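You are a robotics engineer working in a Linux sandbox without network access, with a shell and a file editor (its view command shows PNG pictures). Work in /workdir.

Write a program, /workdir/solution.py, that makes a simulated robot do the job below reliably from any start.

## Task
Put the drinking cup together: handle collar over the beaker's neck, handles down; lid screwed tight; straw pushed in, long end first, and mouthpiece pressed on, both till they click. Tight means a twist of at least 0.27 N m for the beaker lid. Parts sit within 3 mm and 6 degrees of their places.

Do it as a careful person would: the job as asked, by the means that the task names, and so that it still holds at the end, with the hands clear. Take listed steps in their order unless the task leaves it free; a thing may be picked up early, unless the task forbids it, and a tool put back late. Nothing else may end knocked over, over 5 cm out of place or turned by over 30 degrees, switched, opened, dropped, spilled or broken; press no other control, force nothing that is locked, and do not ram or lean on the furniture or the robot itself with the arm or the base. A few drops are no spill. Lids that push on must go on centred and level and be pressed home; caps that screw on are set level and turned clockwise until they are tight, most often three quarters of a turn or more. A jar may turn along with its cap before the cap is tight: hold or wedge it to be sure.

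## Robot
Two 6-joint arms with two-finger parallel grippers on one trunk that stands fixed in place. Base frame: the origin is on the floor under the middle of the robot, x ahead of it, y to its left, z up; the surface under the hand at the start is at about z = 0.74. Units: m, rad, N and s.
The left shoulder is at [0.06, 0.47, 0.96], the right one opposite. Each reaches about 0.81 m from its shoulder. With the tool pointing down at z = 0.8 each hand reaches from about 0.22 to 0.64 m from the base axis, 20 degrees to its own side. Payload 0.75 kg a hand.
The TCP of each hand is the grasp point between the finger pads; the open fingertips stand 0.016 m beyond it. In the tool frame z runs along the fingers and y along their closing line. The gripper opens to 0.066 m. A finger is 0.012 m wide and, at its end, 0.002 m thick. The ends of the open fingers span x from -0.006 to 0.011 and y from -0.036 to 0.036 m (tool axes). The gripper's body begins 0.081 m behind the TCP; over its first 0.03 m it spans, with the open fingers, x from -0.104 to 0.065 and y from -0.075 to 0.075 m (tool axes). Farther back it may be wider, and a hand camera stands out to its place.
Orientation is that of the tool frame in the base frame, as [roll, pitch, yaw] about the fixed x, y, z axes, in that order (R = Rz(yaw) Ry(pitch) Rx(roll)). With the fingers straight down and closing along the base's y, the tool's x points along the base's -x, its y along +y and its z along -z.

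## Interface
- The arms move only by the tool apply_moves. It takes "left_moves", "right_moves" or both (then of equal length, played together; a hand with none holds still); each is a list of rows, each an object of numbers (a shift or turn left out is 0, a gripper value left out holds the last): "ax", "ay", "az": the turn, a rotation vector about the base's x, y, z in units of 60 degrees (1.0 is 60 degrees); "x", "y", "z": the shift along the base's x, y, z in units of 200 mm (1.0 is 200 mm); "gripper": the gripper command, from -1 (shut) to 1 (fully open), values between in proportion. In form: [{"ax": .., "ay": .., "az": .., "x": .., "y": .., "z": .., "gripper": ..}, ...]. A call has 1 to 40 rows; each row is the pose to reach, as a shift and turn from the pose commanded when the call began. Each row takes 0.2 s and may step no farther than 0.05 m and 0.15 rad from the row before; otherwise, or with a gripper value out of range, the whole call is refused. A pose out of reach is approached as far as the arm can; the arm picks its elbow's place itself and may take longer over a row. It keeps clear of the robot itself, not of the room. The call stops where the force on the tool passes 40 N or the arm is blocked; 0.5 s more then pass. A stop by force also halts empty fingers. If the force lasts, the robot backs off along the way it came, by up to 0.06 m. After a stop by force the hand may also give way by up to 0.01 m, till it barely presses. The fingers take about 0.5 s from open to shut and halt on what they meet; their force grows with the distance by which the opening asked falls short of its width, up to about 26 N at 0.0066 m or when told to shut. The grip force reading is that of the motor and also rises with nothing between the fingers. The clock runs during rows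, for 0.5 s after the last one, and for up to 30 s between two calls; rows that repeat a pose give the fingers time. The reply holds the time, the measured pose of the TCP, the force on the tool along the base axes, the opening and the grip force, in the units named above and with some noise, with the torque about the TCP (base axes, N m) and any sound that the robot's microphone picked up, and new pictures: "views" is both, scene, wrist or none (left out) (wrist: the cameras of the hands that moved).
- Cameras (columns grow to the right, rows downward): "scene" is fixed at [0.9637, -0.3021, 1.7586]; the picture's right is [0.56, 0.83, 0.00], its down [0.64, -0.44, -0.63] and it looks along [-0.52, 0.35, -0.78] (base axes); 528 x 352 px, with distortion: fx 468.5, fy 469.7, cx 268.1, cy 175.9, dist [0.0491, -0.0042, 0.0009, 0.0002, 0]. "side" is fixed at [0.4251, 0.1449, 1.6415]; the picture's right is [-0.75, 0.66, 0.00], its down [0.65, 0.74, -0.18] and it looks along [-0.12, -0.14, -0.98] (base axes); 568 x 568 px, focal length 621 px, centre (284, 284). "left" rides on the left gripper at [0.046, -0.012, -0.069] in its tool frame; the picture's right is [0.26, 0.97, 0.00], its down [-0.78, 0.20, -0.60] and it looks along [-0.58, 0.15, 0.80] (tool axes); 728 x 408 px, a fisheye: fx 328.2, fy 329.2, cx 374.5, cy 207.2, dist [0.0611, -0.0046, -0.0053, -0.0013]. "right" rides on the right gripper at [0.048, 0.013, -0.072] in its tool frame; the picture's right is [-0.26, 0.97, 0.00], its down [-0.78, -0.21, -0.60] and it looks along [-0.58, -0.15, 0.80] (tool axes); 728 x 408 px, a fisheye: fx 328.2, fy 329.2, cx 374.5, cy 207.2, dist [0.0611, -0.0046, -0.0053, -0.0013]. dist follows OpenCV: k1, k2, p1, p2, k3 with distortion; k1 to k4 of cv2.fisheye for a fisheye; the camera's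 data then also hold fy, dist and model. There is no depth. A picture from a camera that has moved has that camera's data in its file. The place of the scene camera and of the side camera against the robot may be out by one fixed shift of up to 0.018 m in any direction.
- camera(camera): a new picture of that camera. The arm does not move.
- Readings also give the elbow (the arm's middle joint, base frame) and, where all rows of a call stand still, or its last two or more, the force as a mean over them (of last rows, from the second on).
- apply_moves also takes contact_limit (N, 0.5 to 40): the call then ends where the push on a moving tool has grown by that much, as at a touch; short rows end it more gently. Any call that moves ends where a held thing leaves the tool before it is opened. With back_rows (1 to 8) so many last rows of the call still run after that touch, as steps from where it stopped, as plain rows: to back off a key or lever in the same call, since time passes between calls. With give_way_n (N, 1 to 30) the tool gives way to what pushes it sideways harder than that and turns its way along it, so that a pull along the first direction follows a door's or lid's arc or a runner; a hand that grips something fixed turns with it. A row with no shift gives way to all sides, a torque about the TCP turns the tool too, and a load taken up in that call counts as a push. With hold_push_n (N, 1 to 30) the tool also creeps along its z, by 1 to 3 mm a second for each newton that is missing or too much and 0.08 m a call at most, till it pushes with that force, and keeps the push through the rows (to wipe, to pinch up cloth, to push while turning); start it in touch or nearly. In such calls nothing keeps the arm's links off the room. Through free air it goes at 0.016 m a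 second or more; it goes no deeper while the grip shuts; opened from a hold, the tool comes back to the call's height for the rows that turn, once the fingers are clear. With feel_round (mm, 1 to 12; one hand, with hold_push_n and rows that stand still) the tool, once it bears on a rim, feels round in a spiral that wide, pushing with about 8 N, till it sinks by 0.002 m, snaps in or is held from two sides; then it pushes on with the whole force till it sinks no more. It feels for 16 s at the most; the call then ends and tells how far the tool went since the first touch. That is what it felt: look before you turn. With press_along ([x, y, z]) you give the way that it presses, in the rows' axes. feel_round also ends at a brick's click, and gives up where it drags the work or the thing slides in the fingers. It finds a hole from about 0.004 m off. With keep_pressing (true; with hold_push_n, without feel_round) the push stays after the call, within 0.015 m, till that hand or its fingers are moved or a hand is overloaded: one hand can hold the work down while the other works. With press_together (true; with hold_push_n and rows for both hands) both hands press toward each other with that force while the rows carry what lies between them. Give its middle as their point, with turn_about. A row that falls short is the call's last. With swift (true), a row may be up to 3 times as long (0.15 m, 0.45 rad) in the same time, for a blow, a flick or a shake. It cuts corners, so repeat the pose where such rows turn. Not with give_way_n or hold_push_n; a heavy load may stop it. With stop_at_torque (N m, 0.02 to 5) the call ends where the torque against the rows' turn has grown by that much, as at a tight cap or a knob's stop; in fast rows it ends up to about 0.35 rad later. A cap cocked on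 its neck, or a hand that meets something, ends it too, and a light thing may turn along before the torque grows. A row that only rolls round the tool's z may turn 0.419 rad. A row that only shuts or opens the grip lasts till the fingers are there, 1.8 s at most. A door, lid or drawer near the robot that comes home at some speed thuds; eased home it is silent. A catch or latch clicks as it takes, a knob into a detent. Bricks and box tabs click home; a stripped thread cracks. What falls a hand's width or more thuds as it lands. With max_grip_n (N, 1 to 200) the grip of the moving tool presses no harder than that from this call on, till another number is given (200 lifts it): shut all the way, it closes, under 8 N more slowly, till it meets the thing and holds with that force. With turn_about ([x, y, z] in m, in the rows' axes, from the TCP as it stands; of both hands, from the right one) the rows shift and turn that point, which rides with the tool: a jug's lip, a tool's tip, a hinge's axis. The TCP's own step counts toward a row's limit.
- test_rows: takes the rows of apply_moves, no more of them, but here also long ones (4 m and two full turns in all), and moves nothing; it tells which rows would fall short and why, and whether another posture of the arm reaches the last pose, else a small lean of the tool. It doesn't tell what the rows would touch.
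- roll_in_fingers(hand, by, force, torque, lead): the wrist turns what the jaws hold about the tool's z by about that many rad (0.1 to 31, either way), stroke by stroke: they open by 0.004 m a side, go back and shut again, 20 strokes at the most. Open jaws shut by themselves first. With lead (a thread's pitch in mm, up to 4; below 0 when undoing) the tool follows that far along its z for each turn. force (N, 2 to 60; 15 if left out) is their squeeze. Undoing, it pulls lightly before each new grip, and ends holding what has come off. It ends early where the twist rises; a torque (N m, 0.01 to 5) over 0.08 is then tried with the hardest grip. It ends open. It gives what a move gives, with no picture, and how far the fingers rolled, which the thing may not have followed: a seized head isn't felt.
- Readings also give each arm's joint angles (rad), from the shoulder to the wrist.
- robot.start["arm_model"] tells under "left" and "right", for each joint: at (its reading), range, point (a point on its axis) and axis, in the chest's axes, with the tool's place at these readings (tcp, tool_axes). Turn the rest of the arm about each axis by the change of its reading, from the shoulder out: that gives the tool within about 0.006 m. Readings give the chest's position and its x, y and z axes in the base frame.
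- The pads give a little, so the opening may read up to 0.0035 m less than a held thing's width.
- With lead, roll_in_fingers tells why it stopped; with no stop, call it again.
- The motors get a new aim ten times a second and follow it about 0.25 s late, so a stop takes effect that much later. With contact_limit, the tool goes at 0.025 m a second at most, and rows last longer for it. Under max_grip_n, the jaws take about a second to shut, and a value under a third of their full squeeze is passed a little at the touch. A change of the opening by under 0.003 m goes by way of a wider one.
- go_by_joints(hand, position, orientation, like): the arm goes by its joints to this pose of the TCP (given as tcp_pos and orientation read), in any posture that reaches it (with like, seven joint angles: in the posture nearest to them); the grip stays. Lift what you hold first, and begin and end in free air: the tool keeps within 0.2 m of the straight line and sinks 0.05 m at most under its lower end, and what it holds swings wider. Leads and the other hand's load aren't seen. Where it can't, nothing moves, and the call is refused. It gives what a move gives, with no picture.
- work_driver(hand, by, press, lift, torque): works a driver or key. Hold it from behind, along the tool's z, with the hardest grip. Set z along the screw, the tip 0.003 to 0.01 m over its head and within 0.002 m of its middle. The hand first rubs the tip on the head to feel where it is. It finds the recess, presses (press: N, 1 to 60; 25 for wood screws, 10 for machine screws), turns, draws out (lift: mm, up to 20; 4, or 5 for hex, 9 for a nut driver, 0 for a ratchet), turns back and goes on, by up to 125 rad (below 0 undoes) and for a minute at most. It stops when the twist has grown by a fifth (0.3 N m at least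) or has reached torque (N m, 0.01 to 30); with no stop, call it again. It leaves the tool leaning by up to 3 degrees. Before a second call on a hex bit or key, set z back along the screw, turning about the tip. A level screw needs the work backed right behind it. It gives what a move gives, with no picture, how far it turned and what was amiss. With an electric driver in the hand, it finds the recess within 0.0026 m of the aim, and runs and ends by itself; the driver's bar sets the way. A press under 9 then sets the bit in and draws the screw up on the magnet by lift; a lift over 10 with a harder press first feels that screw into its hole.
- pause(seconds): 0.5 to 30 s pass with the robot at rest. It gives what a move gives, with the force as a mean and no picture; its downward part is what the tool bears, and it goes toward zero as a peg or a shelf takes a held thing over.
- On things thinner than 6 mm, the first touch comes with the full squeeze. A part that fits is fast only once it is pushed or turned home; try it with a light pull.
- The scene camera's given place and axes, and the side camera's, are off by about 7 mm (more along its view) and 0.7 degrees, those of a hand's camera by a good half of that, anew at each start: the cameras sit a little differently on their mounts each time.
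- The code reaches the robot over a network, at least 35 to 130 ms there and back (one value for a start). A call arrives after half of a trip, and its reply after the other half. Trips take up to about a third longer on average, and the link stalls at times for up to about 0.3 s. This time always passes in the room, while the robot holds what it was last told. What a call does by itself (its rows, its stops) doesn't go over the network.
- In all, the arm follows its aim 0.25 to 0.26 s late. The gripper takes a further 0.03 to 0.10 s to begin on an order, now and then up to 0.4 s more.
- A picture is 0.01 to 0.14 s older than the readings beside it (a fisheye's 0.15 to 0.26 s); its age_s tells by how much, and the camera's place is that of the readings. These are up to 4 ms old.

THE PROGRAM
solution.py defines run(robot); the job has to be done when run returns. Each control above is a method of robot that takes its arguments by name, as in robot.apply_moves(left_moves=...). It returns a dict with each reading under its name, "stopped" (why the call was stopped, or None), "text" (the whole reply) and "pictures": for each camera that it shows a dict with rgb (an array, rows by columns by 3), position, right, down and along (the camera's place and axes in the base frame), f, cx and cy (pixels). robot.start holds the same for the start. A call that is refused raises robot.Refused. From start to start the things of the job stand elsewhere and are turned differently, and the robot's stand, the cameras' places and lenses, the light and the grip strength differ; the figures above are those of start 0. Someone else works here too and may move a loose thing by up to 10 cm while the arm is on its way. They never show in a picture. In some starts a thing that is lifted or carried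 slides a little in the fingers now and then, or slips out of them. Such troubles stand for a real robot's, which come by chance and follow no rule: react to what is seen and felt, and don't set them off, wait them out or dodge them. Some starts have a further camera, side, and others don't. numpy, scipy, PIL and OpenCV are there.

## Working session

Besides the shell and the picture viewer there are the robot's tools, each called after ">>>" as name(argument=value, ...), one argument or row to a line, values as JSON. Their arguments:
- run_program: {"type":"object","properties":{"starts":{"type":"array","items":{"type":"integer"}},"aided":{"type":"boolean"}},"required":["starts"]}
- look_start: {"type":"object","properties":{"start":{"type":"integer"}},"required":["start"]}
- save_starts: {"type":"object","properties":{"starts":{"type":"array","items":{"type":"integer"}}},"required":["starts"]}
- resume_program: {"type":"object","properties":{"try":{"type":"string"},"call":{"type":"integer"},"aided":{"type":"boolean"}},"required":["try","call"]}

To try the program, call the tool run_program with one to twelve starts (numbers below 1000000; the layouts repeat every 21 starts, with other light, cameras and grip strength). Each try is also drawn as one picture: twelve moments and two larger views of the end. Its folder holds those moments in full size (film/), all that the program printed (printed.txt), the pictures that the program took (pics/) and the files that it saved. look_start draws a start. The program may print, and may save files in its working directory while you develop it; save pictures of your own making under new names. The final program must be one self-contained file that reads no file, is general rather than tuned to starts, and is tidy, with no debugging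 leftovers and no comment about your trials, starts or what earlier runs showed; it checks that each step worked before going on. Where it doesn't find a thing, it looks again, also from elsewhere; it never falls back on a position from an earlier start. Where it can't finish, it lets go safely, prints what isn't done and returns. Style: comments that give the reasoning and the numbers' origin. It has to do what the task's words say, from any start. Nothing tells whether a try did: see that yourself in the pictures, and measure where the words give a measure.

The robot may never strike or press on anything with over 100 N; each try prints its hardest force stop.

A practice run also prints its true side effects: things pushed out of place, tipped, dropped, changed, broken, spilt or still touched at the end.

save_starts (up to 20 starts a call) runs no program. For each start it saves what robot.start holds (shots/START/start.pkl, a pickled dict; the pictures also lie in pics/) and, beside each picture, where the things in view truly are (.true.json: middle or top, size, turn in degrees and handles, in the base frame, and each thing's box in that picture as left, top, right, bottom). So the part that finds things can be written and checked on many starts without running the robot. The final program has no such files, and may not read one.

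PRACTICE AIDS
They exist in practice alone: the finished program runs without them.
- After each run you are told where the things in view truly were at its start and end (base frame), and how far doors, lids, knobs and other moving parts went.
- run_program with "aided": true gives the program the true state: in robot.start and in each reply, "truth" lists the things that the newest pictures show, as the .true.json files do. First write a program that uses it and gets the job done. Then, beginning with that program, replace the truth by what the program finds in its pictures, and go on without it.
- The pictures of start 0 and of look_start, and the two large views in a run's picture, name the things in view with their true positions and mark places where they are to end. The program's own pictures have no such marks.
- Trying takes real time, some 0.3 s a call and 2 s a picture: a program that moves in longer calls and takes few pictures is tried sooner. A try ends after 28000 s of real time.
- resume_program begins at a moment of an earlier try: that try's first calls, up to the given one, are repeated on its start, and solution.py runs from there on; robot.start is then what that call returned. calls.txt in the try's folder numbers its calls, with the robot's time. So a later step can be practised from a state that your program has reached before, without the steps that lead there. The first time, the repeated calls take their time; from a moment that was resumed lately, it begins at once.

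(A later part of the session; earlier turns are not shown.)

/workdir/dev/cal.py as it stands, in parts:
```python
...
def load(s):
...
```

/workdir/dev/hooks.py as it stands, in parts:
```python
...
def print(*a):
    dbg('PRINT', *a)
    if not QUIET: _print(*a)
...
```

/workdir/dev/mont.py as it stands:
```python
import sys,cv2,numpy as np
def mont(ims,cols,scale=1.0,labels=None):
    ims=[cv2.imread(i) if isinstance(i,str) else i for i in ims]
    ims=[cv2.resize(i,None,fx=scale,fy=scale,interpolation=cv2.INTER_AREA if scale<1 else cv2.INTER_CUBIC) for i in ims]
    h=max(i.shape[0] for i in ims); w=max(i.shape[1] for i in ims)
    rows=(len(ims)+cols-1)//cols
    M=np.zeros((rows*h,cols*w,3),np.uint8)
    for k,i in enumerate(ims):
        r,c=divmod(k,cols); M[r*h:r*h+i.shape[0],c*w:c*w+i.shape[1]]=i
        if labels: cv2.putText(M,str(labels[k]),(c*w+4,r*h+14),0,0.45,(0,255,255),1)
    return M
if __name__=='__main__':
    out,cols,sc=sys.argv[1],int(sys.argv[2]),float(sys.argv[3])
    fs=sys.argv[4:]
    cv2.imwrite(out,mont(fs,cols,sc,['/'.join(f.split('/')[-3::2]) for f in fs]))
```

```bash
cd /workdir && cat src/40_arm.py src/50_world.py
```

```text
# ---------------------------------------------------------------------------------------------
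# The arms
# ---------------------------------------------------------------------------------------------

class Setback(Exception):
    """A step went wrong; the state has to be looked at anew before it is tried again."""


OPEN = 66 * MM
# Link lengths and the kink of the upper arm, worked out from robot.start["arm_model"].
UPPER_ARM, FOREARM, HAND, KINK = 0.3059, 0.3, 0.1997, 0.1959
HAND_AXES = np.array([[0, 0, 1], [0, 1, 0], [-1, 0, 0]])  # Of the tool, with the wrist straight.
# How far an arm's truth may lie from its readings: six joint zeros, the pose of its base, the
# pose of its tool. The sizes come from comparing readings with pictures.
ARM_ERRORS = np.r_[0.02, 0.015, 0.015, 0.05, 0.03, 0.06,
                   [4 * MM] * 3, [0.007] * 3, [0.5 * MM] * 3, [0.004] * 3]
# Joint stiffness, N m per rad, from the force readings against the lag behind the command.
STIFFNESS = np.array([150, 265, 227, 40, 37, 10.4])


class Arm:
    """One arm. Poses that go in and out are true ones, by the errors estimated so far."""

    def __init__(self, robot, name):
        self.robot, self.name = robot, name
        self.side = 1 if name == "right" else -1  # The arms mirror each other.
        model = robot.start["arm_model"][name]
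        self.shoulder = np.round(robot.start["chest position"], 2) + model["point"][1]
        self.limits = np.delete(model["range"], 2, axis=0)  # The third joint is a dummy.
        self.errors = np.zeros(len(ARM_ERRORS))
        self.mount = self.grey = None
        self.sounds = []
        self.read(robot.start)
        self.aim = self.joints.copy()  # The joint angles last commanded.
        self.lag_trim = np.zeros((2, 6))

    def read(self, reply):
        self.reply = reply
        self.read_pose = make_pose(reply[self.name + "_tcp_pos"],
                                   Rotation.from_euler("xyz", reply[self.name + "_orientation"]).as_matrix())
        # The pose is given with more digits than the joint angles are.
        self.joints = self.backward(self.read_pose)
        if self.joints is None or min(self.joints[2], self.joints[4]) < 0.15:
            self.joints = np.delete(reply[self.name + "_joint angles"], 2)
        self.gap = reply[self.name + "_finger_gap"]
        self.force = np.array(reply[self.name + "_contact_force"])
        self.torque = np.array(reply[self.name + "_wrist_torque"])

    def forward(self, q):
        waist = turn(self.side * q[0] * EZ)
        upper = waist @ turn((q[1] + KINK - np.pi / 2) * EY)
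        fore = waist @ turn((q[1] + q[2] - np.pi / 2) * EY)
        tool = fore @ turn(self.side * q[3] * EX) @ turn(q[4] * EY) @ turn(self.side * q[5] * EX) @ HAND_AXES
        return make_pose(self.shoulder + UPPER_ARM * upper[:, 0] + FOREARM * fore[:, 0] + HAND * tool[:, 2], tool)

    def backward(self, pose):
        """Joint angles with the elbow up and the wrist bent down, or None if out of reach."""
        wrist = pose[:3, 3] - HAND * pose[:3, 2] - self.shoulder
        span = norm(wrist)
        if not 0.1 < span < UPPER_ARM + FOREARM:
            return None
        rise = np.arcsin(wrist[2] / span)
        upper = rise + np.arccos((UPPER_ARM ** 2 + span ** 2 - FOREARM ** 2) / (2 * UPPER_ARM * span))
        fore = rise - np.arccos((FOREARM ** 2 + span ** 2 - UPPER_ARM ** 2) / (2 * FOREARM * span))
        m = (turn(bearing(wrist) * EZ) @ turn(-fore * EY)).T @ pose[:3, :3] @ HAND_AXES.T
        return np.array([self.side * bearing(wrist), np.pi / 2 - KINK - upper, upper + KINK - fore,
                         self.side * np.arctan2(m[1, 0], -m[2, 0]), np.arccos(np.clip(m[0, 0], -1, 1)),
                         self.side * np.arctan2(m[0, 1], m[0, 2])])

    def mountings(self, errors):
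        """The errors of the base and of the tool as poses, to go before and after the arm's own."""
        base = moved(make_pose(self.shoulder), errors[6:12]) @ make_pose(-self.shoulder)
        return base, moved(np.eye(4), errors[12:])

    def pose_at(self, joints, errors=None):
        errors = self.errors if errors is None else errors
        base, tool = self.mountings(errors)
        return base @ self.forward(joints + errors[:6]) @ tool

    def pose(self):
        return self.pose_at(self.joints)

    def error_effects(self):
        """How the true pose changes with each of the errors."""
        pose = self.pose()
        return np.array([difference(pose, self.pose_at(self.joints, self.errors + step)) / 1e-5
                         for step in 1e-5 * np.eye(len(self.errors))]).T

    def joints_for(self, pose):
        """The readings at which the tool is truly at `pose`, or None if it can't go there."""
        base, tool = self.mountings(self.errors)
        joints = self.backward(inverse(base) @ pose @ inverse(tool))
        if joints is None:
            return None
        joints = joints - self.errors[:6]
        within = (joints > self.limits[:, 0] + 0.1).all() and (joints < self.limits[:, 1] - 0.1).all()
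        # With the elbow or the wrist straight, the arm stalls instead of following its rows.
        return joints if within and joints[2] > 0.35 and joints[4] > 0.15 else None

    def strain(self, pose):
        """0 for an easy pose, growing toward a straight elbow or wrist or a joint's end."""
        q = self.joints_for(pose)
        if q is None:
            return np.inf
        tight = np.maximum([(0.95 - q[2]) / 0.3, (0.55 - q[4]) / 0.2, (q[4] - 1.9) / 0.15,
                            (abs(q[3]) - 0.6) / 0.9, (abs(q[5]) - 1.6) / 1.0], 0)
        return tight @ tight

    def lags(self, joints):
        """Reading less command for a joint that has moved up (row 0) or down (row 1) its scale.

        Weight and friction, both growing with the arm's reach, as measured on free moves."""
        reach = norm((self.forward(joints)[:3, 3] - self.shoulder)[:2])
        return self.lag_trim + np.array([[-0.0015, 0.0045, -0.002, -0.002, -0.003, -0.002],
                                         [0.0015, 0.068 * reach, 0.015, 0.002, 0.007, 0.002]])

    def aims_for(self, path):
        """The commands under which the joints, lagging as they do, pass along `path`."""
        aims, last, lag = [], self.joints, self.joints - self.aim
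        for joints in path:
            up, down = self.lags(joints)
            change = joints - last
            moves = abs(change) > 0.0008  # Half a step of the joints' encoders.
            lag = np.where(moves, np.where(change > 0, up, down), lag)
            last = np.where(moves, joints, last)
            aims.append(joints - lag)
        return aims

    def play(self, aims, opening=None, **options):
        """Commands these joint angles one after another; returns why it stopped, if it did."""
        fine = [self.aim]
        for aim in aims:
            step = difference(self.forward(fine[-1]), self.forward(aim))
            count = int(max(norm(step[:3]) / 0.04, norm(step[3:]) / 0.12)) + 1  # A row's limits.
            fine += list(np.linspace(fine[-1], aim, count + 1)[1:])
        for first in range(1, len(fine), 24):
            origin, rows = self.forward(self.aim), []
            for aim in fine[first:first + 24]:
                step = difference(origin, self.forward(aim)) / np.repeat([0.2, 60 * DEG], 3)
                rows.append(dict(zip(("x", "y", "z", "ax", "ay", "az"), step.tolist())))
                if opening is not None:
                    rows[-1]["gripper"] = float(np.clip(2 * opening / OPEN - 1, -1, 1))
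                self.aim = aim
            self.read(self.robot.apply_moves(**{self.name + "_moves": rows}, **options))
            self.sounds += [line for line in self.reply["text"].splitlines() if "sound" in line or "heard" in line]
            if self.reply["stopped"] or "out of reach" in self.reply["text"]:
                self.aim = self.joints - self.lags(self.joints).mean(0)
                return self.reply["stopped"] or "out of reach"
        return None

    def line(self, target, step):
        """Joint angles along the straight way to a pose."""
        start = self.pose()
        way = difference(start, target)
        count = int(max(norm(way[:3]), norm(way[3:]) * 0.12) / step) + 1
        path = [self.joints_for(moved(start, way * (i + 1) / count)) for i in range(count)]
        if any(joints is None for joints in path):
            raise Setback(f"the {self.name} hand can't reach that far")
        return path

    def move(self, target, step=12 * MM, opening=None):
        """Goes straight to a pose, by `step` a row."""
        stop = self.play(self.aims_for(self.line(target, step)), opening)
        if stop:
            raise Setback(f"the {self.name} hand was stopped: {stop}")

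    def settle(self, target, point=np.zeros(3), tolerance=0.5 * MM, tries=6):
        """Nudges the free hand until `point` (tool axes) is where `target` has it.

        The joints stick and slip by about a millimetre, so this may take a few goes. Height
        matters less than the place sideways."""
        for _ in range(tries):
            pose = self.pose()
            miss = carry(target, point) - carry(pose, point)
            askew = norm(difference(pose, target)[3:])
            if norm(miss * [1, 1, 0.35]) < tolerance and askew < 0.8 * DEG:
                return
            self.move(shifted(pose, miss) if askew < 0.4 * DEG else target)

    def swing(self, target):
        """Goes by the joints through free air. This also makes the commanded pose known again."""
        joints = self.joints_for(target)
        if joints is None:
            raise Setback(f"the {self.name} hand can't reach that far")
        aim = self.aims_for([joints])[0]
        pose = self.forward(aim)
        try:
            self.read(self.robot.go_by_joints(
                hand=self.name, position=pose[:3, 3].tolist(), like=np.insert(aim, 2, 0).tolist(),
                orientation=Rotation.from_matrix(pose[:3, :3]).as_euler("xyz").tolist()))
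        except self.robot.Refused as refusal:
            raise Setback(f"the {self.name} hand can't go there: {refusal}") from None
        self.aim = aim
        if self.reply["stopped"]:
            self.aim = self.joints - self.lags(self.joints).mean(0)
            raise Setback(f"the {self.name} hand was stopped: {self.reply['stopped']}")

    def jaws(self, opening, **options):
        self.play([self.aim] * 2, opening, **options)

    def down(self, position, tilt=0.0, heading=None):
        """A pose with the fingers down, leaning by `tilt` toward `heading` (default: straight out)."""
        heading = bearing(np.asarray(position) - self.shoulder) if heading is None else heading
        return make_pose(position, turn(heading * EZ) @ turn((np.pi - tilt) * EY))


# ---------------------------------------------------------------------------------------------
# What is known of the room
# ---------------------------------------------------------------------------------------------

def root(covariance):
    values, vectors = np.linalg.eigh(covariance)
    return vectors * np.sqrt(np.maximum(values, 0))


def box(x, y, z):
    return bar(list(itertools.product(x, y)), 2, *z)


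# The hand behind its fingers (tool axes, mm): rail, bracket, camera and wrist.
HAND_BOXES = (((-45, 35), (-75, 75), (-125, -66)), ((-108, -40), (-28, 28), (-130, -78)),
              ((30, 66), (-30, 30), (-110, -60)), ((-35, 35), (-35, 35), (-230, -125)))
HAND_SHAPE = [piece for limits in HAND_BOXES for piece in box(*limits)]


class World:
    """One Kalman filter over both arms' errors and all things' poses.

    Each picture ties a hand to the things that it shows, and the things stand on a level table
    of known height. So the arms calibrate themselves as they look, and both come to agree on
    where things are."""

    def __init__(self, robot):
        self.robot = robot
        self.arms = {name: Arm(robot, name) for name in ("left", "right")}
        self.poses, self.parents = {}, {}  # A thing rides on the table (None), a hand or a thing.
        self.seen, self.missing = set(), set()  # In the last look; not where they should be.
        sizes = {**dict.fromkeys(self.arms, len(ARM_ERRORS)), **dict.fromkeys(SHAPES, 6)}
        ends = np.cumsum(list(sizes.values()))
        self.blocks = {name: slice(end - size, end) for (name, size), end in zip(sizes.items(), ends)}
        self.covariance = np.zeros((ends[-1], ends[-1]))
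        for name in self.arms:
            self.covariance[self.blocks[name], self.blocks[name]] = np.diag(ARM_ERRORS ** 2)
        self.last_joints = {name: arm.joints for name, arm in self.arms.items()}

    def pose(self, name):
        if name is None:
            return np.eye(4)
        if name in self.arms:
            return self.arms[name].pose()
        return self.pose(self.parents[name]) @ self.poses[name]

    def place(self, name):
        return self.pose(name)[:3, 3]

    def put(self, name, pose, parent, ways):
        """Forgets a thing's past; it is now at `pose` (base frame) and rides on `parent`."""
        self.poses[name], self.parents[name] = inverse(self.pose(parent)) @ pose, parent
        block = self.blocks[name]
        self.covariance[block] = self.covariance[:, block] = 0
        self.covariance[block, block] = ways @ ways.T
        self.missing.discard(name)

    def loosen(self, name, factor):
        """A thing may have been jolted: by `factor` times what it drifts between two looks."""
        ways = factor * self.drift(name)
        self.covariance[self.blocks[name], self.blocks[name]] += ways @ ways.T

    def drift(self, name):
        if self.parents[name] is None:
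            return on_table(0.6 * MM, 0.6 * DEG)
        if self.parents[name] in self.arms:  # It turns about the pads, most easily round their line.
            return spread([0.4 * MM, 0.2 * MM, 0.4 * MM], [0.3 * DEG, 0.7 * DEG, 0.3 * DEG],
                          lever=10 * MM * EZ - self.poses[name][:3, 3])
        return spread(0.15 * MM, 0.3 * DEG)

    def picture(self, arm, data=None):
        data = data or self.robot.camera(camera=arm.name)["pictures"][arm.name]
        blinds = finger_shape(arm.gap)
        for other in self.arms.values():
            if other is not arm:
                relative = inverse(arm.pose()) @ other.pose()
                blinds += [carry(relative, piece) for piece in finger_shape(other.gap) + HAND_SHAPE]
        return Picture(data, None, arm.mount, arm.grey, blinds)

    def fit(self, pictures, names):
        """Fits the named things in the pictures (by hand). Returns the guesses, and how their
        unknowns bear on the filter's state."""
        count = len(self.covariance)
        drifts = np.zeros((count, count))
        for name in self.poses:
            drifts[self.blocks[name], self.blocks[name]] = self.drift(name)
        ways = np.c_[root(self.covariance), drifts]
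        unknowns = Unknowns(2 * count, [slice(count + self.blocks[name].start, count + self.blocks[name].stop)
                                        for name in self.poses])
        guesses = {name: Guess(arm.pose(), arm.error_effects() @ ways[self.blocks[name]], unknowns)
                   for name, arm in self.arms.items()}
        guesses.update({name: Guess(pose, ways[self.blocks[name]], unknowns, name=name)
                        for name, pose in self.poses.items()})
        for name, parent in self.parents.items():
            guesses[name].parent = guesses.get(parent)
        for name, picture in pictures.items():
            picture.carrier = guesses[name]
        shown = [guesses[name] for name in names]
        fit_edges(pictures.values(), shown)
        if any(g.expected >= 20 and g.share() < 0.75 for g in shown):
            # Something is farther off than edges reach: go by the patches of colour first.
            plain = unknowns.values, sum(g.support for g in shown)
            unknowns.values = np.zeros(2 * count)
            fit_blobs(pictures.values(), shown, 50)
            fit_edges(pictures.values(), shown, (14, 9, 9, 5, 3, 2))
            if sum(g.support for g in shown) < plain[1]:
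                unknowns.values = plain[0]
                fit_edges(pictures.values(), shown, (5, 3, 2))
        return guesses, ways, unknowns

    def look(self, *arms, data=None):
        """Takes a picture with each of these hands and brings all that they show up to date."""
        for name, arm in self.arms.items():
            # Play and bending change the errors a little with every move.
            travel = min(norm(arm.joints - self.last_joints[name]), 1.0)
            joints = np.arange(6) + self.blocks[name].start
            self.covariance[joints, joints] += 0.0004 ** 2 + 0.002 ** 2 * travel
            self.last_joints[name] = arm.joints
        pictures = {arm.name: self.picture(arm, data and data[arm.name]) for arm in arms}
        names, searched = set(self.poses) - self.missing, set()
        while True:
            guesses, ways, unknowns = self.fit(pictures, sorted(names))
            wrong = [name for name in names if guesses[name].expected >= 12 and guesses[name].share() < 0.55]
            if wrong:
                # One misplaced thing drags the fit of the others, so drop the worst and fit again.
                worst = min(wrong, key=lambda name: guesses[name].share())
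                names.remove(worst)
                if guesses[worst].expected >= 30:
                    self.missing.add(worst)
                continue
            sought = [name for name in SHAPES if name not in searched and (name in self.missing or name not in self.poses)]
            searched.update(sought)
            found = [name for name in sought if self.refind(name, pictures)]
            if not found:
                break
            names.update(found, [name for name in self.poses if self.parents[name] in found])
        self.covariance = ways @ unknowns.covariance @ ways.T
        for name, arm in self.arms.items():
            arm.errors = arm.errors + ways[self.blocks[name]] @ unknowns.values
        for name in self.poses:
            self.poses[name] = guesses[name].pose()
        self.seen = {name for name in names if guesses[name].support >= 15}
        self.missing -= self.seen
        return pictures, guesses

    def refind(self, name, pictures):
        for picture in pictures.values():
            carrier = picture.carrier
            pose = search(picture, name, root(carrier.ways @ carrier.unknowns.covariance @ carrier.ways.T))
            if pose is not None and name == "holder":
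                pose = self.orient_holder(picture, pose)
            if pose is not None:
                self.put(name, pose, None, on_table(20 * MM, 6 * DEG))
                for part, spot in IN_HOLDER.items():
                    if name == "holder" and self.parents.get(part, name) == name:
                        self.put(part, pose @ make_pose(spot), name, spread([0.6 * MM, 0.6 * MM, 0.3 * MM], 1.5 * DEG))
                return True
        return False

    def orient_holder(self, picture, pose):
        """The block looks the same turned half round: what stands in it tells which way it is."""
        parts = [part for part in IN_HOLDER if self.parents.get(part, "holder") == "holder"]
        both = [pose, turned(pose, turn(np.pi * EZ))]
        scores = [sum(slide(picture, part, way @ make_pose(IN_HOLDER[part]), np.isfinite(picture.blinds), 5)[1]
                      for part in parts) for way in both]
        return both[np.argmax(scores)] if not parts or abs(scores[0] - scores[1]) > 0.25 else None
```

```bash
cd /workdir && cat dev/hooks.py dev/t1.py dev/t2.py
```

```text
# ---- dev hooks ----
import os, pickle, time, traceback
np.set_printoptions(precision=1, suppress=True, linewidth=200)
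_LOG = open('log.txt', 'w'); _S = {'n': 0, 'truth': {}, 'time': 0}
TN = {'beaker': 'drinking beaker', 'collar': 'handle collar', 'lid': 'beaker lid', 'straw': 'valve straw', 'mouthpiece': 'mouthpiece', 'holder': 'straw holder'}
def dbg(*a):
    _print(f"[{_S['n']} {_S['time']:.0f}s]", *a, file=_LOG); _LOG.flush()
_print = print
def print(*a):
    dbg('PRINT', *a)
    if not QUIET: _print(*a)
QUIET = True
class _Rec:
    def __init__(s, r):
        s._r = r; s.start = r.start; s.Refused = r.Refused; s.calls = []; s._note(r.start)
    def _note(s, rep):
        for t in rep.get('truth') or []: _S['truth'][t['name']] = dict(t, n=_S['n'])
        _S['time'] = rep.get('time', _S['time'])
    def __getattr__(s, k):
        def f(**kw):
            _S['n'] += 1
            try: rep = getattr(s._r, k)(**kw)
            except s.Refused as e:
                dbg('REFUSED', k, e); s.calls.append((k, kw, str(e))); raise
            s._note(rep)
            c = dict(rep); c['pictures'] = {n: dict(p, rgb=cv2.imencode('.png', p['rgb'])[1]) for n, p in (rep.get('pictures') or {}).items()}
            s.calls.append((k, kw, c))
            for l in rep['text'].splitlines():
                if k != 'camera' and not l.startswith(('time', 'left_', 'right_', 'chest', 'left joints', 'right joints')): dbg('  TEXT', k, l)
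            return rep
        return f
def _overlay(pic, gs):
    im = pic.rgb[..., ::-1].astype(np.uint8).copy()
    cs, _ = cv2.findContours(np.isfinite(pic.blinds).astype(np.uint8), cv2.RETR_LIST, cv2.CHAIN_APPROX_NONE); cv2.drawContours(im, cs, -1, (0, 110, 0), 1)
    for g, hid in zip(gs, covers(pic, gs)):
        T = pic.seen_from(g.world()); P, _ = pic.outline(SHAPES[g.name], T)
        for u in np.rint(pic.project(carry(T, P))).astype(int):
            if pic.within(u): im[u[1], u[0]] = (128, 0, 128) if hid[u[1], u[0]] else (0, 0, 255)
    return im
_look = World.look
def _look2(self, *arms, **kw):
    t0 = time.process_time(); out = _look(self, *arms, **kw); pics, gs = out
    os.makedirs('ov', exist_ok=True)
    for h, p in pics.items(): cv2.imwrite(f"ov/{_S['n']:04d}_{h}.jpg", _overlay(p, [gs[n] for n in self.poses]), [1, 92, cv2.IMWRITE_JPEG_SAMPLING_FACTOR, cv2.IMWRITE_JPEG_SAMPLING_FACTOR_444])
    s = ''
    for n in self.poses:
        g = gs[n]
        if g.expected:
            s += f' {n[:3]} {g.support}/{g.expected}'
            t = _S['truth'].get(TN[n])
            if t and t['n'] >= _S['n'] - 1: s += str(np.rint((middle_of(n, self.pose(n)) - t['centre']) * 1e3).astype(int)) + (f"t{t['tilt']}/{lean(self.pose(n))/DEG:.0f}" if t['tilt'] or lean(self.pose(n)) > DEG else '')
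    dbg('look', ''.join(a.name[0] for a in arms), s, 'MISSING ' + str(self.missing) if self.missing else '', f'{time.process_time()-t0:.1f}s')
    return out
World.look = _look2
_run = run
def run(robot):
    r = _Rec(robot)
    try: _run(r)
    except Exception:
        dbg(traceback.format_exc()); _print('CRASH', traceback.format_exc()[-300:])
    finally:
        if not os.environ.get('REPLAY'): pickle.dump((robot.start, r.calls), open('calls.pkl', 'wb'))
def begin(robot):
    w = World(robot); data = {}
    for arm in w.arms.values():
        d0 = robot.start['pictures'][arm.name]
        given = inverse(arm.read_pose) @ make_pose(d0['position'], Rotation.from_matrix(np.c_[d0['right'], d0['down'], d0['along']]).as_matrix())
        arm.swing(arm.down([0.27, -arm.side * 0.12, 1.03], 0, arm.side * 0.3))
        data[arm.name] = d1 = robot.camera(camera=arm.name)['pictures'][arm.name]
        arm.grey = np.median(d1['rgb'][:200, 150:550].reshape(-1, 3), 0)
        arm.mount, sh = find_mount([Picture(d, None, given, arm.grey) for d in (d0, d1)], given, arm.gap); dbg('mount', sh)
    L, R = w.arms.values()
    w.look(L, data=data); w.look(R, data=data)
    for arm in (L, R):
        arm.swing(arm.down([0.36, -arm.side * 0.14, 0.99], 0.2)); w.look(arm)
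    return w, L, R
def run(robot):
    w, L, R = begin(robot)
    for a in (L, R): dbg(a.errors * 1e3)
    rng = np.random.default_rng(0)
    base = L.down(w.place('beaker') + [0, 0, .16])
    R.swing(R.down([.28, -.17, .95], .4)); L.swing(shifted(base, EZ * .05)); w.look(L, R)
    for k in range(8):
        T = shifted(base, rng.normal(size=3) * .003)
        for i in range(5):
            q0 = L.joints; a0 = L.aim; qt = L.joints_for(T); L.move(T)
            dbg(k, difference(T, L.pose())[:3] * 1e3, 'want', (qt - q0) * 1e3, 'got', (L.joints - q0) * 1e3, 'lag', (L.joints - L.aim) * 1e3)
        w.look(L)
```

```bash
cd /workdir && python3 dev/mont.py /tmp/m.png 2 1.0 start0/pics/000_scene.png start0/pics/000_side.png start0/pics/000_left.png start0/pics/000_right.png; cat runs/006_start0/log.txt | head -70; cat dev/lay.py; python3 - <<'E'
import pickle
s,c=pickle.load(open('/workdir/runs/006_start0/calls.pkl','rb'))
print(c[0][2]['text']); print(s['arm_model']['left']['range'])
E
```

```text
[2 1s] mount 0.796875
[4 3s] mount 0.9375
[4 3s] look l  bea 100/100[-2  4  0] col 131/133[ 0 -1  0] lid 81/82[-1  4  0]  0.9s
[4 3s] look r  bea 39/39[-3  2  0] col 37/38[-2  1  0] hol 58/58[-5  2 -4] str 50/62[-5  2  0] mou 7/9[ 12   2 -24]  0.6s
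[6 7s] look l  bea 127/130[0 0 0] col 132/146[ 5 -7  0] lid 85/86[4 0 0] hol 31/42[-7 -3 -4] str 57/73[-6 -2  0] mou 0/9[ 12   2 -24]  0.5s
[8 9s] look r  bea 60/60[6 1 0] col 121/121[ 8 -2  0] hol 84/84[ 3  0 -4] str 70/80[3 0 0] mou 16/22[ 15   4 -24]  0.5s
[8 9s] [  3.3  -2.2 -12.2 -79.5  40.2 -38.1  -2.8  -4.    7.7  -1.9  -2.2  -0.7   0.2  -0.2  -0.2   1.1   0.3   0.2]
[8 9s] [-18.9   6.9   2.5  31.2  -0.4  28.   -0.3   3.4   2.4  -0.2   1.5  -2.3   0.    0.2  -0.1  -0.9   0.5   0.1]
[12 12s] look lr  bea 265/267[ 5 -1  0] col 293/297[ 7 -4  0] lid 75/76[ 6 -1  0] hol 145/147[ 1 -3 -4] str 165/177[ 2 -2 -1] mou 0/8[ 13   2 -24]  0.4s
[13 15s] 0 [-1.2 -0.5 -1.1] want [  -9.6   22.6  115.5   -0.5 -136.    -6.7] got [  -7.6   20.4  123.3    0.7 -143.5   -7.3] lag [ 3.5  2.3  5.8 -0.9 -0.5  1.4]
[14 16s] 0 [-0.2 -0.5 -0.7] want [-2.   2.2 -7.8 -1.2  7.5  0.6] got [-0.7  4.2 -9.1 -2.1  7.1 -0.7] lag [ 2.8  6.5 13.7  1.1 -3.4  0.1]
[15 16s] 0 [-0.8  0.5 -0.6] want [-1.3 -2.   1.3  0.9  0.4  1.3] got [-0.4 -0.3  0.1  0.1  5.8  5. ] lag [ 2.3 38.5 -3.2 -2.8  2.   1.7]
[16 17s] 0 [-0.9  0.3 -1.5] want [-0.8 -1.7  1.2  0.8 -5.4 -3.7] got [-0.3  0.3  2.7  2.1 -4.  -1.1] lag [ 2.  38.8 -0.5 -1.5  8.4  4.6]
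[17 18s] 0 [ 0.8 -0.4  0. ] want [-0.5 -2.  -1.5 -1.3 -1.4 -2.6] got [-0.3 -1.9 -1.8 -3.4 -5.2 -0. ] lag [ 2.2 36.9 14.7 -0.1  3.2  4.6]
[18 18s] look l  bea 207/207[ 5 -1  0] col 218/222[ 7 -4  0] lid 49/49[ 6 -1  0] hol 83/85[ 1 -3 -4] str 96/108[ 2 -2 -1] mou 0/8[ 13   2 -24]  0.2s
[19 19s] 1 [ 0.3  0.7 -0.3] want [-0.2  4.4 -5.9  4.1  4.  -3.9] got [-0.4  3.  -2.4  1.1  1.4 -0.6] lag [ 2.   3.2 18.5 -5.  -5.5  5.3]
[20 20s] 1 [ 0.8  0.5 -1.3] want [ 0.2  1.3 -3.5  3.   2.5 -3.3] got [-1.2  4.5 -4.8  2.1  2.3 -1.5] lag [ 0.6  7.7 13.7 -2.9 -3.3  3.8]
[21 21s] 1 [-0.6  2.2 -1.1] want [ 1.4 -3.2  1.3  0.9  0.3 -1.8] got [ 0.6  0.7 -1.8 -1.7 13.4 -2. ] lag [-2.3 40.7 -5.1 -4.6  9.9  1.8]
[22 22s] 1 [ 0.1  0.4 -1.8] want [  0.8  -3.9   3.1   2.6 -13.1   0.2] got [ -0.2  -3.7   8.8   3.8 -19.4   1.4] lag [-3.3 37.   3.6 -0.8  0.7  3.1]
[23 23s] 1 [ 0.3 -0.3  2. ] want [ 1.  -0.2 -5.6 -1.2  6.3 -1.2] got [ 0.9 -1.9 -9.6 -1.2  9.6 -1. ] lag [-1.6 35.4 11.1  1.9  0.3  2.2]
[24 23s] look l  bea 209/209[ 5 -1  0] col 216/219[ 7 -4  0] lid 47/48[ 6 -1  0] hol 87/90[ 1 -3 -4] str 95/109[ 2 -2 -1] mou 0/8[ 13   2 -24]  0.2s
[25 24s] 2 [-0.   0.1 -2.7] want [-10.4  -0.5  18.8   0.1 -15.8 -10.6] got [-10.2   0.3  26.6  -0.3 -26.  -12.3] lag [ 1.6 36.2  5.8  1.5 -3.2  0.3]
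[26 25s] 2 [1.  0.1 2.2] want [-0.1 -0.8 -7.8  0.4 10.2  1.7] got [ -0.7  -0.1 -16.6  -2.4  18.5   4.3] lag [ 1.  36.8  6.2 -1.3  5.3  0.7]
[27 26s] 2 [-0.1 -0.1 -0.5] want [ 0.6 -0.6  8.8  2.8 -8.3 -2.7] got [ -0.   -2.8  14.3   5.3 -14.7  -0.4] lag [ 0.5 34.7  3.5  0.4  0.7  4.3]
[28 26s] 2 [0.1 0.3 0.1] want [ 0.6  2.1 -5.5 -2.4  6.3 -2.3] got [ 0.2  1.8 -5.2 -3.   7.  -5.5] lag [ 0.2  4.2 15.2  1.5 -2.3 -1.2]
[29 27s] 2 [ 0.4  0.7 -0.7] want [ 0.3  0.3 -0.2  0.5 -0.7  3.2] got [-0.2  0.3  2.1 -2.  -2.3  0.1] lag [-0.3  4.1 17.5 -1.  -4.  -5.1]
[30 27s] look l  bea 214/214[ 4 -1  0] col 224/227[ 7 -4  0] lid 46/48[ 6 -1  0] hol 82/83[ 1 -2 -4] str 95/110[ 2 -2  0] mou 0/8[ 13   2 -24]  0.2s
[31 28s] 3 [-1.6  0.4 -2.1] want [17.1 -6.5  3.4  2.5  3.1 19.4] got [18.4 -2.3  3.   4.1  8.9 16.2] lag [-0.2 40.8 -2.4 -0.5  2.8 -5.1]
[32 29s] 3 [-0.1  0.5 -2.2] want [-1.3 -4.2  0.4 -1.5 -5.8  3.1] got [ -1.5  -2.9   5.5  -2.3 -10.8   3.1] lag [ 1.3 38.   2.7  1.3  2.  -2. ]
[33 30s] 3 [ 1.  -0.6  2. ] want [ 0.2 -1.3 -5.1  0.7  5.  -0. ] got [-0.1 -3.  -8.7 -0.4  4.7  0.3] lag [ 0.9 34.9 11.4  0.1 -3.3 -1.7]
[34 31s] 3 [-1.2  1.7 -2.9] want [ 0.4  1.7  3.6  1.2  0.3 -0.3] got [ 1.   4.2  9.1 -1.3  2.7  1.5] lag [ 1.6  7.   3.5 -4.5 -1.   0.2]
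[35 32s] 3 [ 1.5 -1.2  1. ] want [-0.7 -2.5 -5.5  2.5 -2.3 -1.9] got [ -1.   -0.1 -13.3   1.3  -2.7  -1.5] lag [ 1.2 39.1  7.3 -3.2  6.7  2.3]
[36 32s] look l  bea 206/206[ 5 -1  0] col 210/214[ 7 -4  0] lid 51/52[ 6 -1  0] hol 82/84[ 1 -3 -4] str 98/109[ 2 -2  0] mou 0/7[ 13   2 -24]  0.2s
[37 33s] 4 [ 0.7  0.6 -2.3] want [  3.1 -11.2  36.3   1.1 -20.    1.9] got [  1.4  -5.9  34.5   0.8 -19.7  -0.3] lag [-3.2 41.8 -3.7 -2.3  7.3 -4.2]
[38 34s] 4 [ 0.6  0.7 -2.3] want [ 1.7 -5.3  1.7  0.3 -0.3  2.2] got [ 0.  -0.7  1.3 -0.  -0.7  2. ] lag [-3.1 41.1 -2.5 -2.6  6.8 -2.2]
[39 35s] 4 [ 0.5  0.7 -2.1] want [ 1.6 -4.6  0.5  0.3  0.4  0.2] got [ 0.1 -0.5  0.1 -0.   0.3  0.2] lag [-3.  40.6 -2.8 -2.9  6.7 -2.3]
[40 36s] 4 [-0.3  1.  -2.4] want [ 1.5 -4.2  0.3  0.3  0.1  0.1] got [ 0.8 -2.7  6.   0.1 -3.3  0.5] lag [-2.2 37.9  2.9 -3.1  3.2 -1.9]
[41 36s] 4 [ 0.3 -0.2  1.7] want [ 0.7 -1.4 -5.7  0.3  3.5 -0.4] got [  0.2   0.7 -15.3   0.7  13.6  -0.9] lag [-2.7 38.7  5.3 -2.7  7.2 -2.3]
[42 36s] look l  bea 207/207[ 4 -1  0] col 210/212[ 7 -4  0] lid 64/64[ 6 -1  0] hol 82/84[ 1 -3 -4] str 95/109[ 1 -2  0] mou 0/6[ 13   2 -24]  0.2s
[43 38s] 5 [ 0.4  0.3 -0.6] want [ -5.3  10.6 -25.3  -0.7  10.9  -5.9] got [ -6.3  12.8 -27.   -0.3  12.6  -3.2] lag [ 0.5  6.6 13.2 -2.2 -1.3  4.7]
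[44 38s] 5 [-0.1  0.  -1.8] want [ 1.  -2.1  1.8 -0.4 -1.7 -2.7] got [ 1.1  0.1  4.   0.1 -4.9 -2.4] lag [-1.5 38.9  0.2 -1.7  3.8  2.3]
[45 39s] 5 [ 0.1 -0.7  2.1] want [-0.  -2.2 -2.2 -0.5  3.2 -0.3] got [  0.6  -1.4 -10.6  -0.3  11.    1.5] lag [-0.9 37.5  6.6 -1.5  4.8  4.2]
[46 40s] 5 [-0.4 -0.1 -0.8] want [-0.6 -0.8  8.4 -0.2 -7.8 -1.9] got [ -0.   -0.8  11.3   0.2 -10.5  -0.9] lag [-0.3 37.5  0.9 -1.1  4.3  3. ]
[47 41s] 5 [ 0.6 -1.3  4.1] want [-0.6  0.  -2.9 -0.4  2.7 -1. ] got [  0.1  -0.9 -15.   -0.4  11.9   0.1] lag [ 0.4 36.6  2.9 -1.   6.2  3.1]
[48 41s] look l  bea 203/203[ 4 -1  0] col 214/216[ 7 -4  0] lid 51/51[ 6 -1  0] hol 88/90[ 1 -3 -4] str 97/109[ 1 -2  0] mou 0/8[ 13   2 -24]  0.2s
[49 42s] 6 [-0.5 -0.5 -1.8] want [-11.6  -5.9  22.   -0.  -12.4 -12.1] got [ -9.8  -3.2  23.3  -1.4 -15.4  -8.7] lag [ 3.4 39.4 -0.7 -2.4  3.9  5.3]
[50 43s] 6 [-0.  -0.7  1. ] want [-1.9 -2.7 -1.3  1.4  3.1 -3.3] got [-0.8 -0.4 -8.7  0.9  9.2 -1.3] lag [ 2.5 38.9  7.6 -2.5  3.2  4. ]
[51 44s] 6 [ 0.4 -1.4  0.3] want [-1.  -2.3  7.4  0.5 -6.2 -2. ] got [ -0.   -2.    5.8   1.  -10.8  -1.1] lag [ 2.5 37.  -3.6 -2.   2.4  2.9]
[52 44s] 6 [-0.6  0.1 -0.7] want [-1.  -0.3  1.6 -0.5  4.6 -0.9] got [-0.5  0.9  1.7  0.2  6.4 -0. ] lag [ 2.  38.1 -1.9 -1.4 -1.2  2.9]
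[53 45s] 6 [-0.3 -0.  -0.5] want [-0.5 -1.2 -0.1 -0.7 -1.8 -0.9] got [ 0.1 -2.3  3.4 -1.  -5.1 -1.1] lag [ 2.6 35.5  1.7 -1.7  3.7  1.8]
[54 45s] look l  bea 204/204[ 4 -1  0] col 225/231[ 7 -4  0] lid 53/54[ 6 -2  0] hol 82/84[ 1 -3 -4] str 96/109[ 1 -2  0] mou 0/8[ 13   2 -24]  0.2s
[55 46s] 7 [ 0.3  0.3 -1.4] want [  1.4  25.6 -51.4   0.4  26.9   2.2] got [  0.6  25.5 -46.6   0.6  21.    1.2] lag [-2.3  4.5 19.8 -1.4 -9.  -3. ]
[56 47s] 7 [ 0.2  0.2 -1.6] want [ 0.8  0.  -4.8 -0.3  6.   1. ] got [ 0.3  0.2  0.3  0.  -0.5  0.2] lag [-2.8  4.6 20.1 -1.2 -9.5 -2.8]
[57 48s] 7 [ 0.3  0.1 -1.5] want [ 0.5 -0.2 -5.1 -0.3  6.5  0.8] got [-0.   0.5 -1.3 -0.   0.8  0. ] lag [-3.3  5.3 18.8 -0.9 -8.7 -3.5]
[58 49s] 7 [-0.  -0.2 -1.5] want [ 0.5 -0.7 -3.8 -0.3  5.7  0.7] got [ 0.8  0.1 -0.3 -0.   0.1  0.8] lag [-3.1  6.2 18.6 -0.7 -8.6 -3.5]
[59 50s] 7 [-1.1 -0.5  0.7] want [-0.3 -0.8 -3.6 -0.2  5.6 -0.1] got [ 2.2 -1.3 -5.1 -1.1  9.3  3.2] lag [-0.6 36.6 13.4 -1.6  0.6 -0.2]
[60 50s] look l  bea 214/215[ 4 -1  0] col 218/221[ 6 -3  0] lid 43/43[ 5 -1  0] hol 82/83[ 1 -2 -4] str 95/110[ 1 -1  0] mou 0/8[ 13   2 -24]  0.2s
import json,glob,numpy as np,cv2
from mont import mont
def things(s):
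    d={}
    for k in (s,s+21):
      for f in glob.glob(f'/workdir/shots/{k}/pics/*.true.json'):
        for t in json.load(open(f))['things']: d[(t['name'],round(t['centre'][0],2),round(t['centre'][1],2))]=t
    return list(d.values())
if __name__=='__main__':
  ims=[]
  for s in range(21):
    im=np.full((300,400,3),50,np.uint8);K=450
    P=lambda p:(int(200-p[1]*K),int(300-(p[0]-.12)*K))
    for y in(.47,-.47):cv2.circle(im,P((.06,y)),int(.565*K),(110,110,110),1)
    for t in things(s):
        if 'size' not in t:continue
        col={'drinking beaker':(255,255,255),'handle collar':(200,200,0),'beaker lid':(255,80,0),'valve straw':(0,255,255),'mouthpiece':(0,120,255),'straw holder':(100,160,200),'foam ball':(255,100,255)}.get(t['name'],(0,0,255))
        c=t['centre'];z=t['size']
        if t['name'] in('handle collar','straw holder'):
            a=np.radians(t['yaw']);R=np.array([[np.cos(a),-np.sin(a)],[np.sin(a),np.cos(a)]])
            w=z[1] if 'holder' in t['name'] else .02
            cv2.polylines(im,[np.array([P(c[:2]+R@[i*z[0]/2,j*w/2]) for i,j in((1,1),(1,-1),(-1,-1),(-1,1))])],True,col)
        if t['name']!='straw holder':cv2.circle(im,P(c),int(z[1]/2*K),col,1)
    ims.append(im)
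    print(s,[(t['name'][:3],t['centre'][:2]) for t in things(s) if t['name'] in('tumbler','travel mug')])
  cv2.imwrite('/tmp/a.png',mont(ims,5,1,range(21)))
time: 1.0
left_tcp_pos: [0.2692, 0.1189, 1.0281]
left_orientation: [3.14, -0.003, 2.84]
left_contact_force: [5.5, -9.1, 1.6]
left_wrist_torque: [0.17, 0.08, 0.05]
left_finger_gap: 0.0661
left_grip_force: 0.1
left_joint angles: [1.031, 0.171, 0.0, 1.457, 0.002, 1.517, 0.728]
left_elbow: [0.1156, 0.3779, 1.2449]
right_tcp_pos: [0.3311, -0.1207, 1.0179]
right_orientation: [-3.128, -0.007, -3.14]
right_contact_force: [-1.3, -3.0, -1.4]
right_wrist_torque: [0.13, -0.1, 0.01]
right_finger_gap: 0.066
right_grip_force: 0.1
right_joint angles: [0.911, 0.3, 0.0, 1.307, -0.002, 1.55, 0.908]
right_elbow: [0.1475, -0.3554, 1.2276]
chest position: [-0.0002, -0.0001, 0.9602]
chest axes: [[1.0, 0.0, 0.0], [0.0, 1.0, 0.0], [0.0, 0.0, 1.0]]
[[-3.05433, 3.05433], [-1.81514, 1.22173], [0.0, 0.0], [0.03491, 3.10669], [-3.05433, 3.05433], [-1.8326, 2.19911], [-3.05433, 3.05433]]
```

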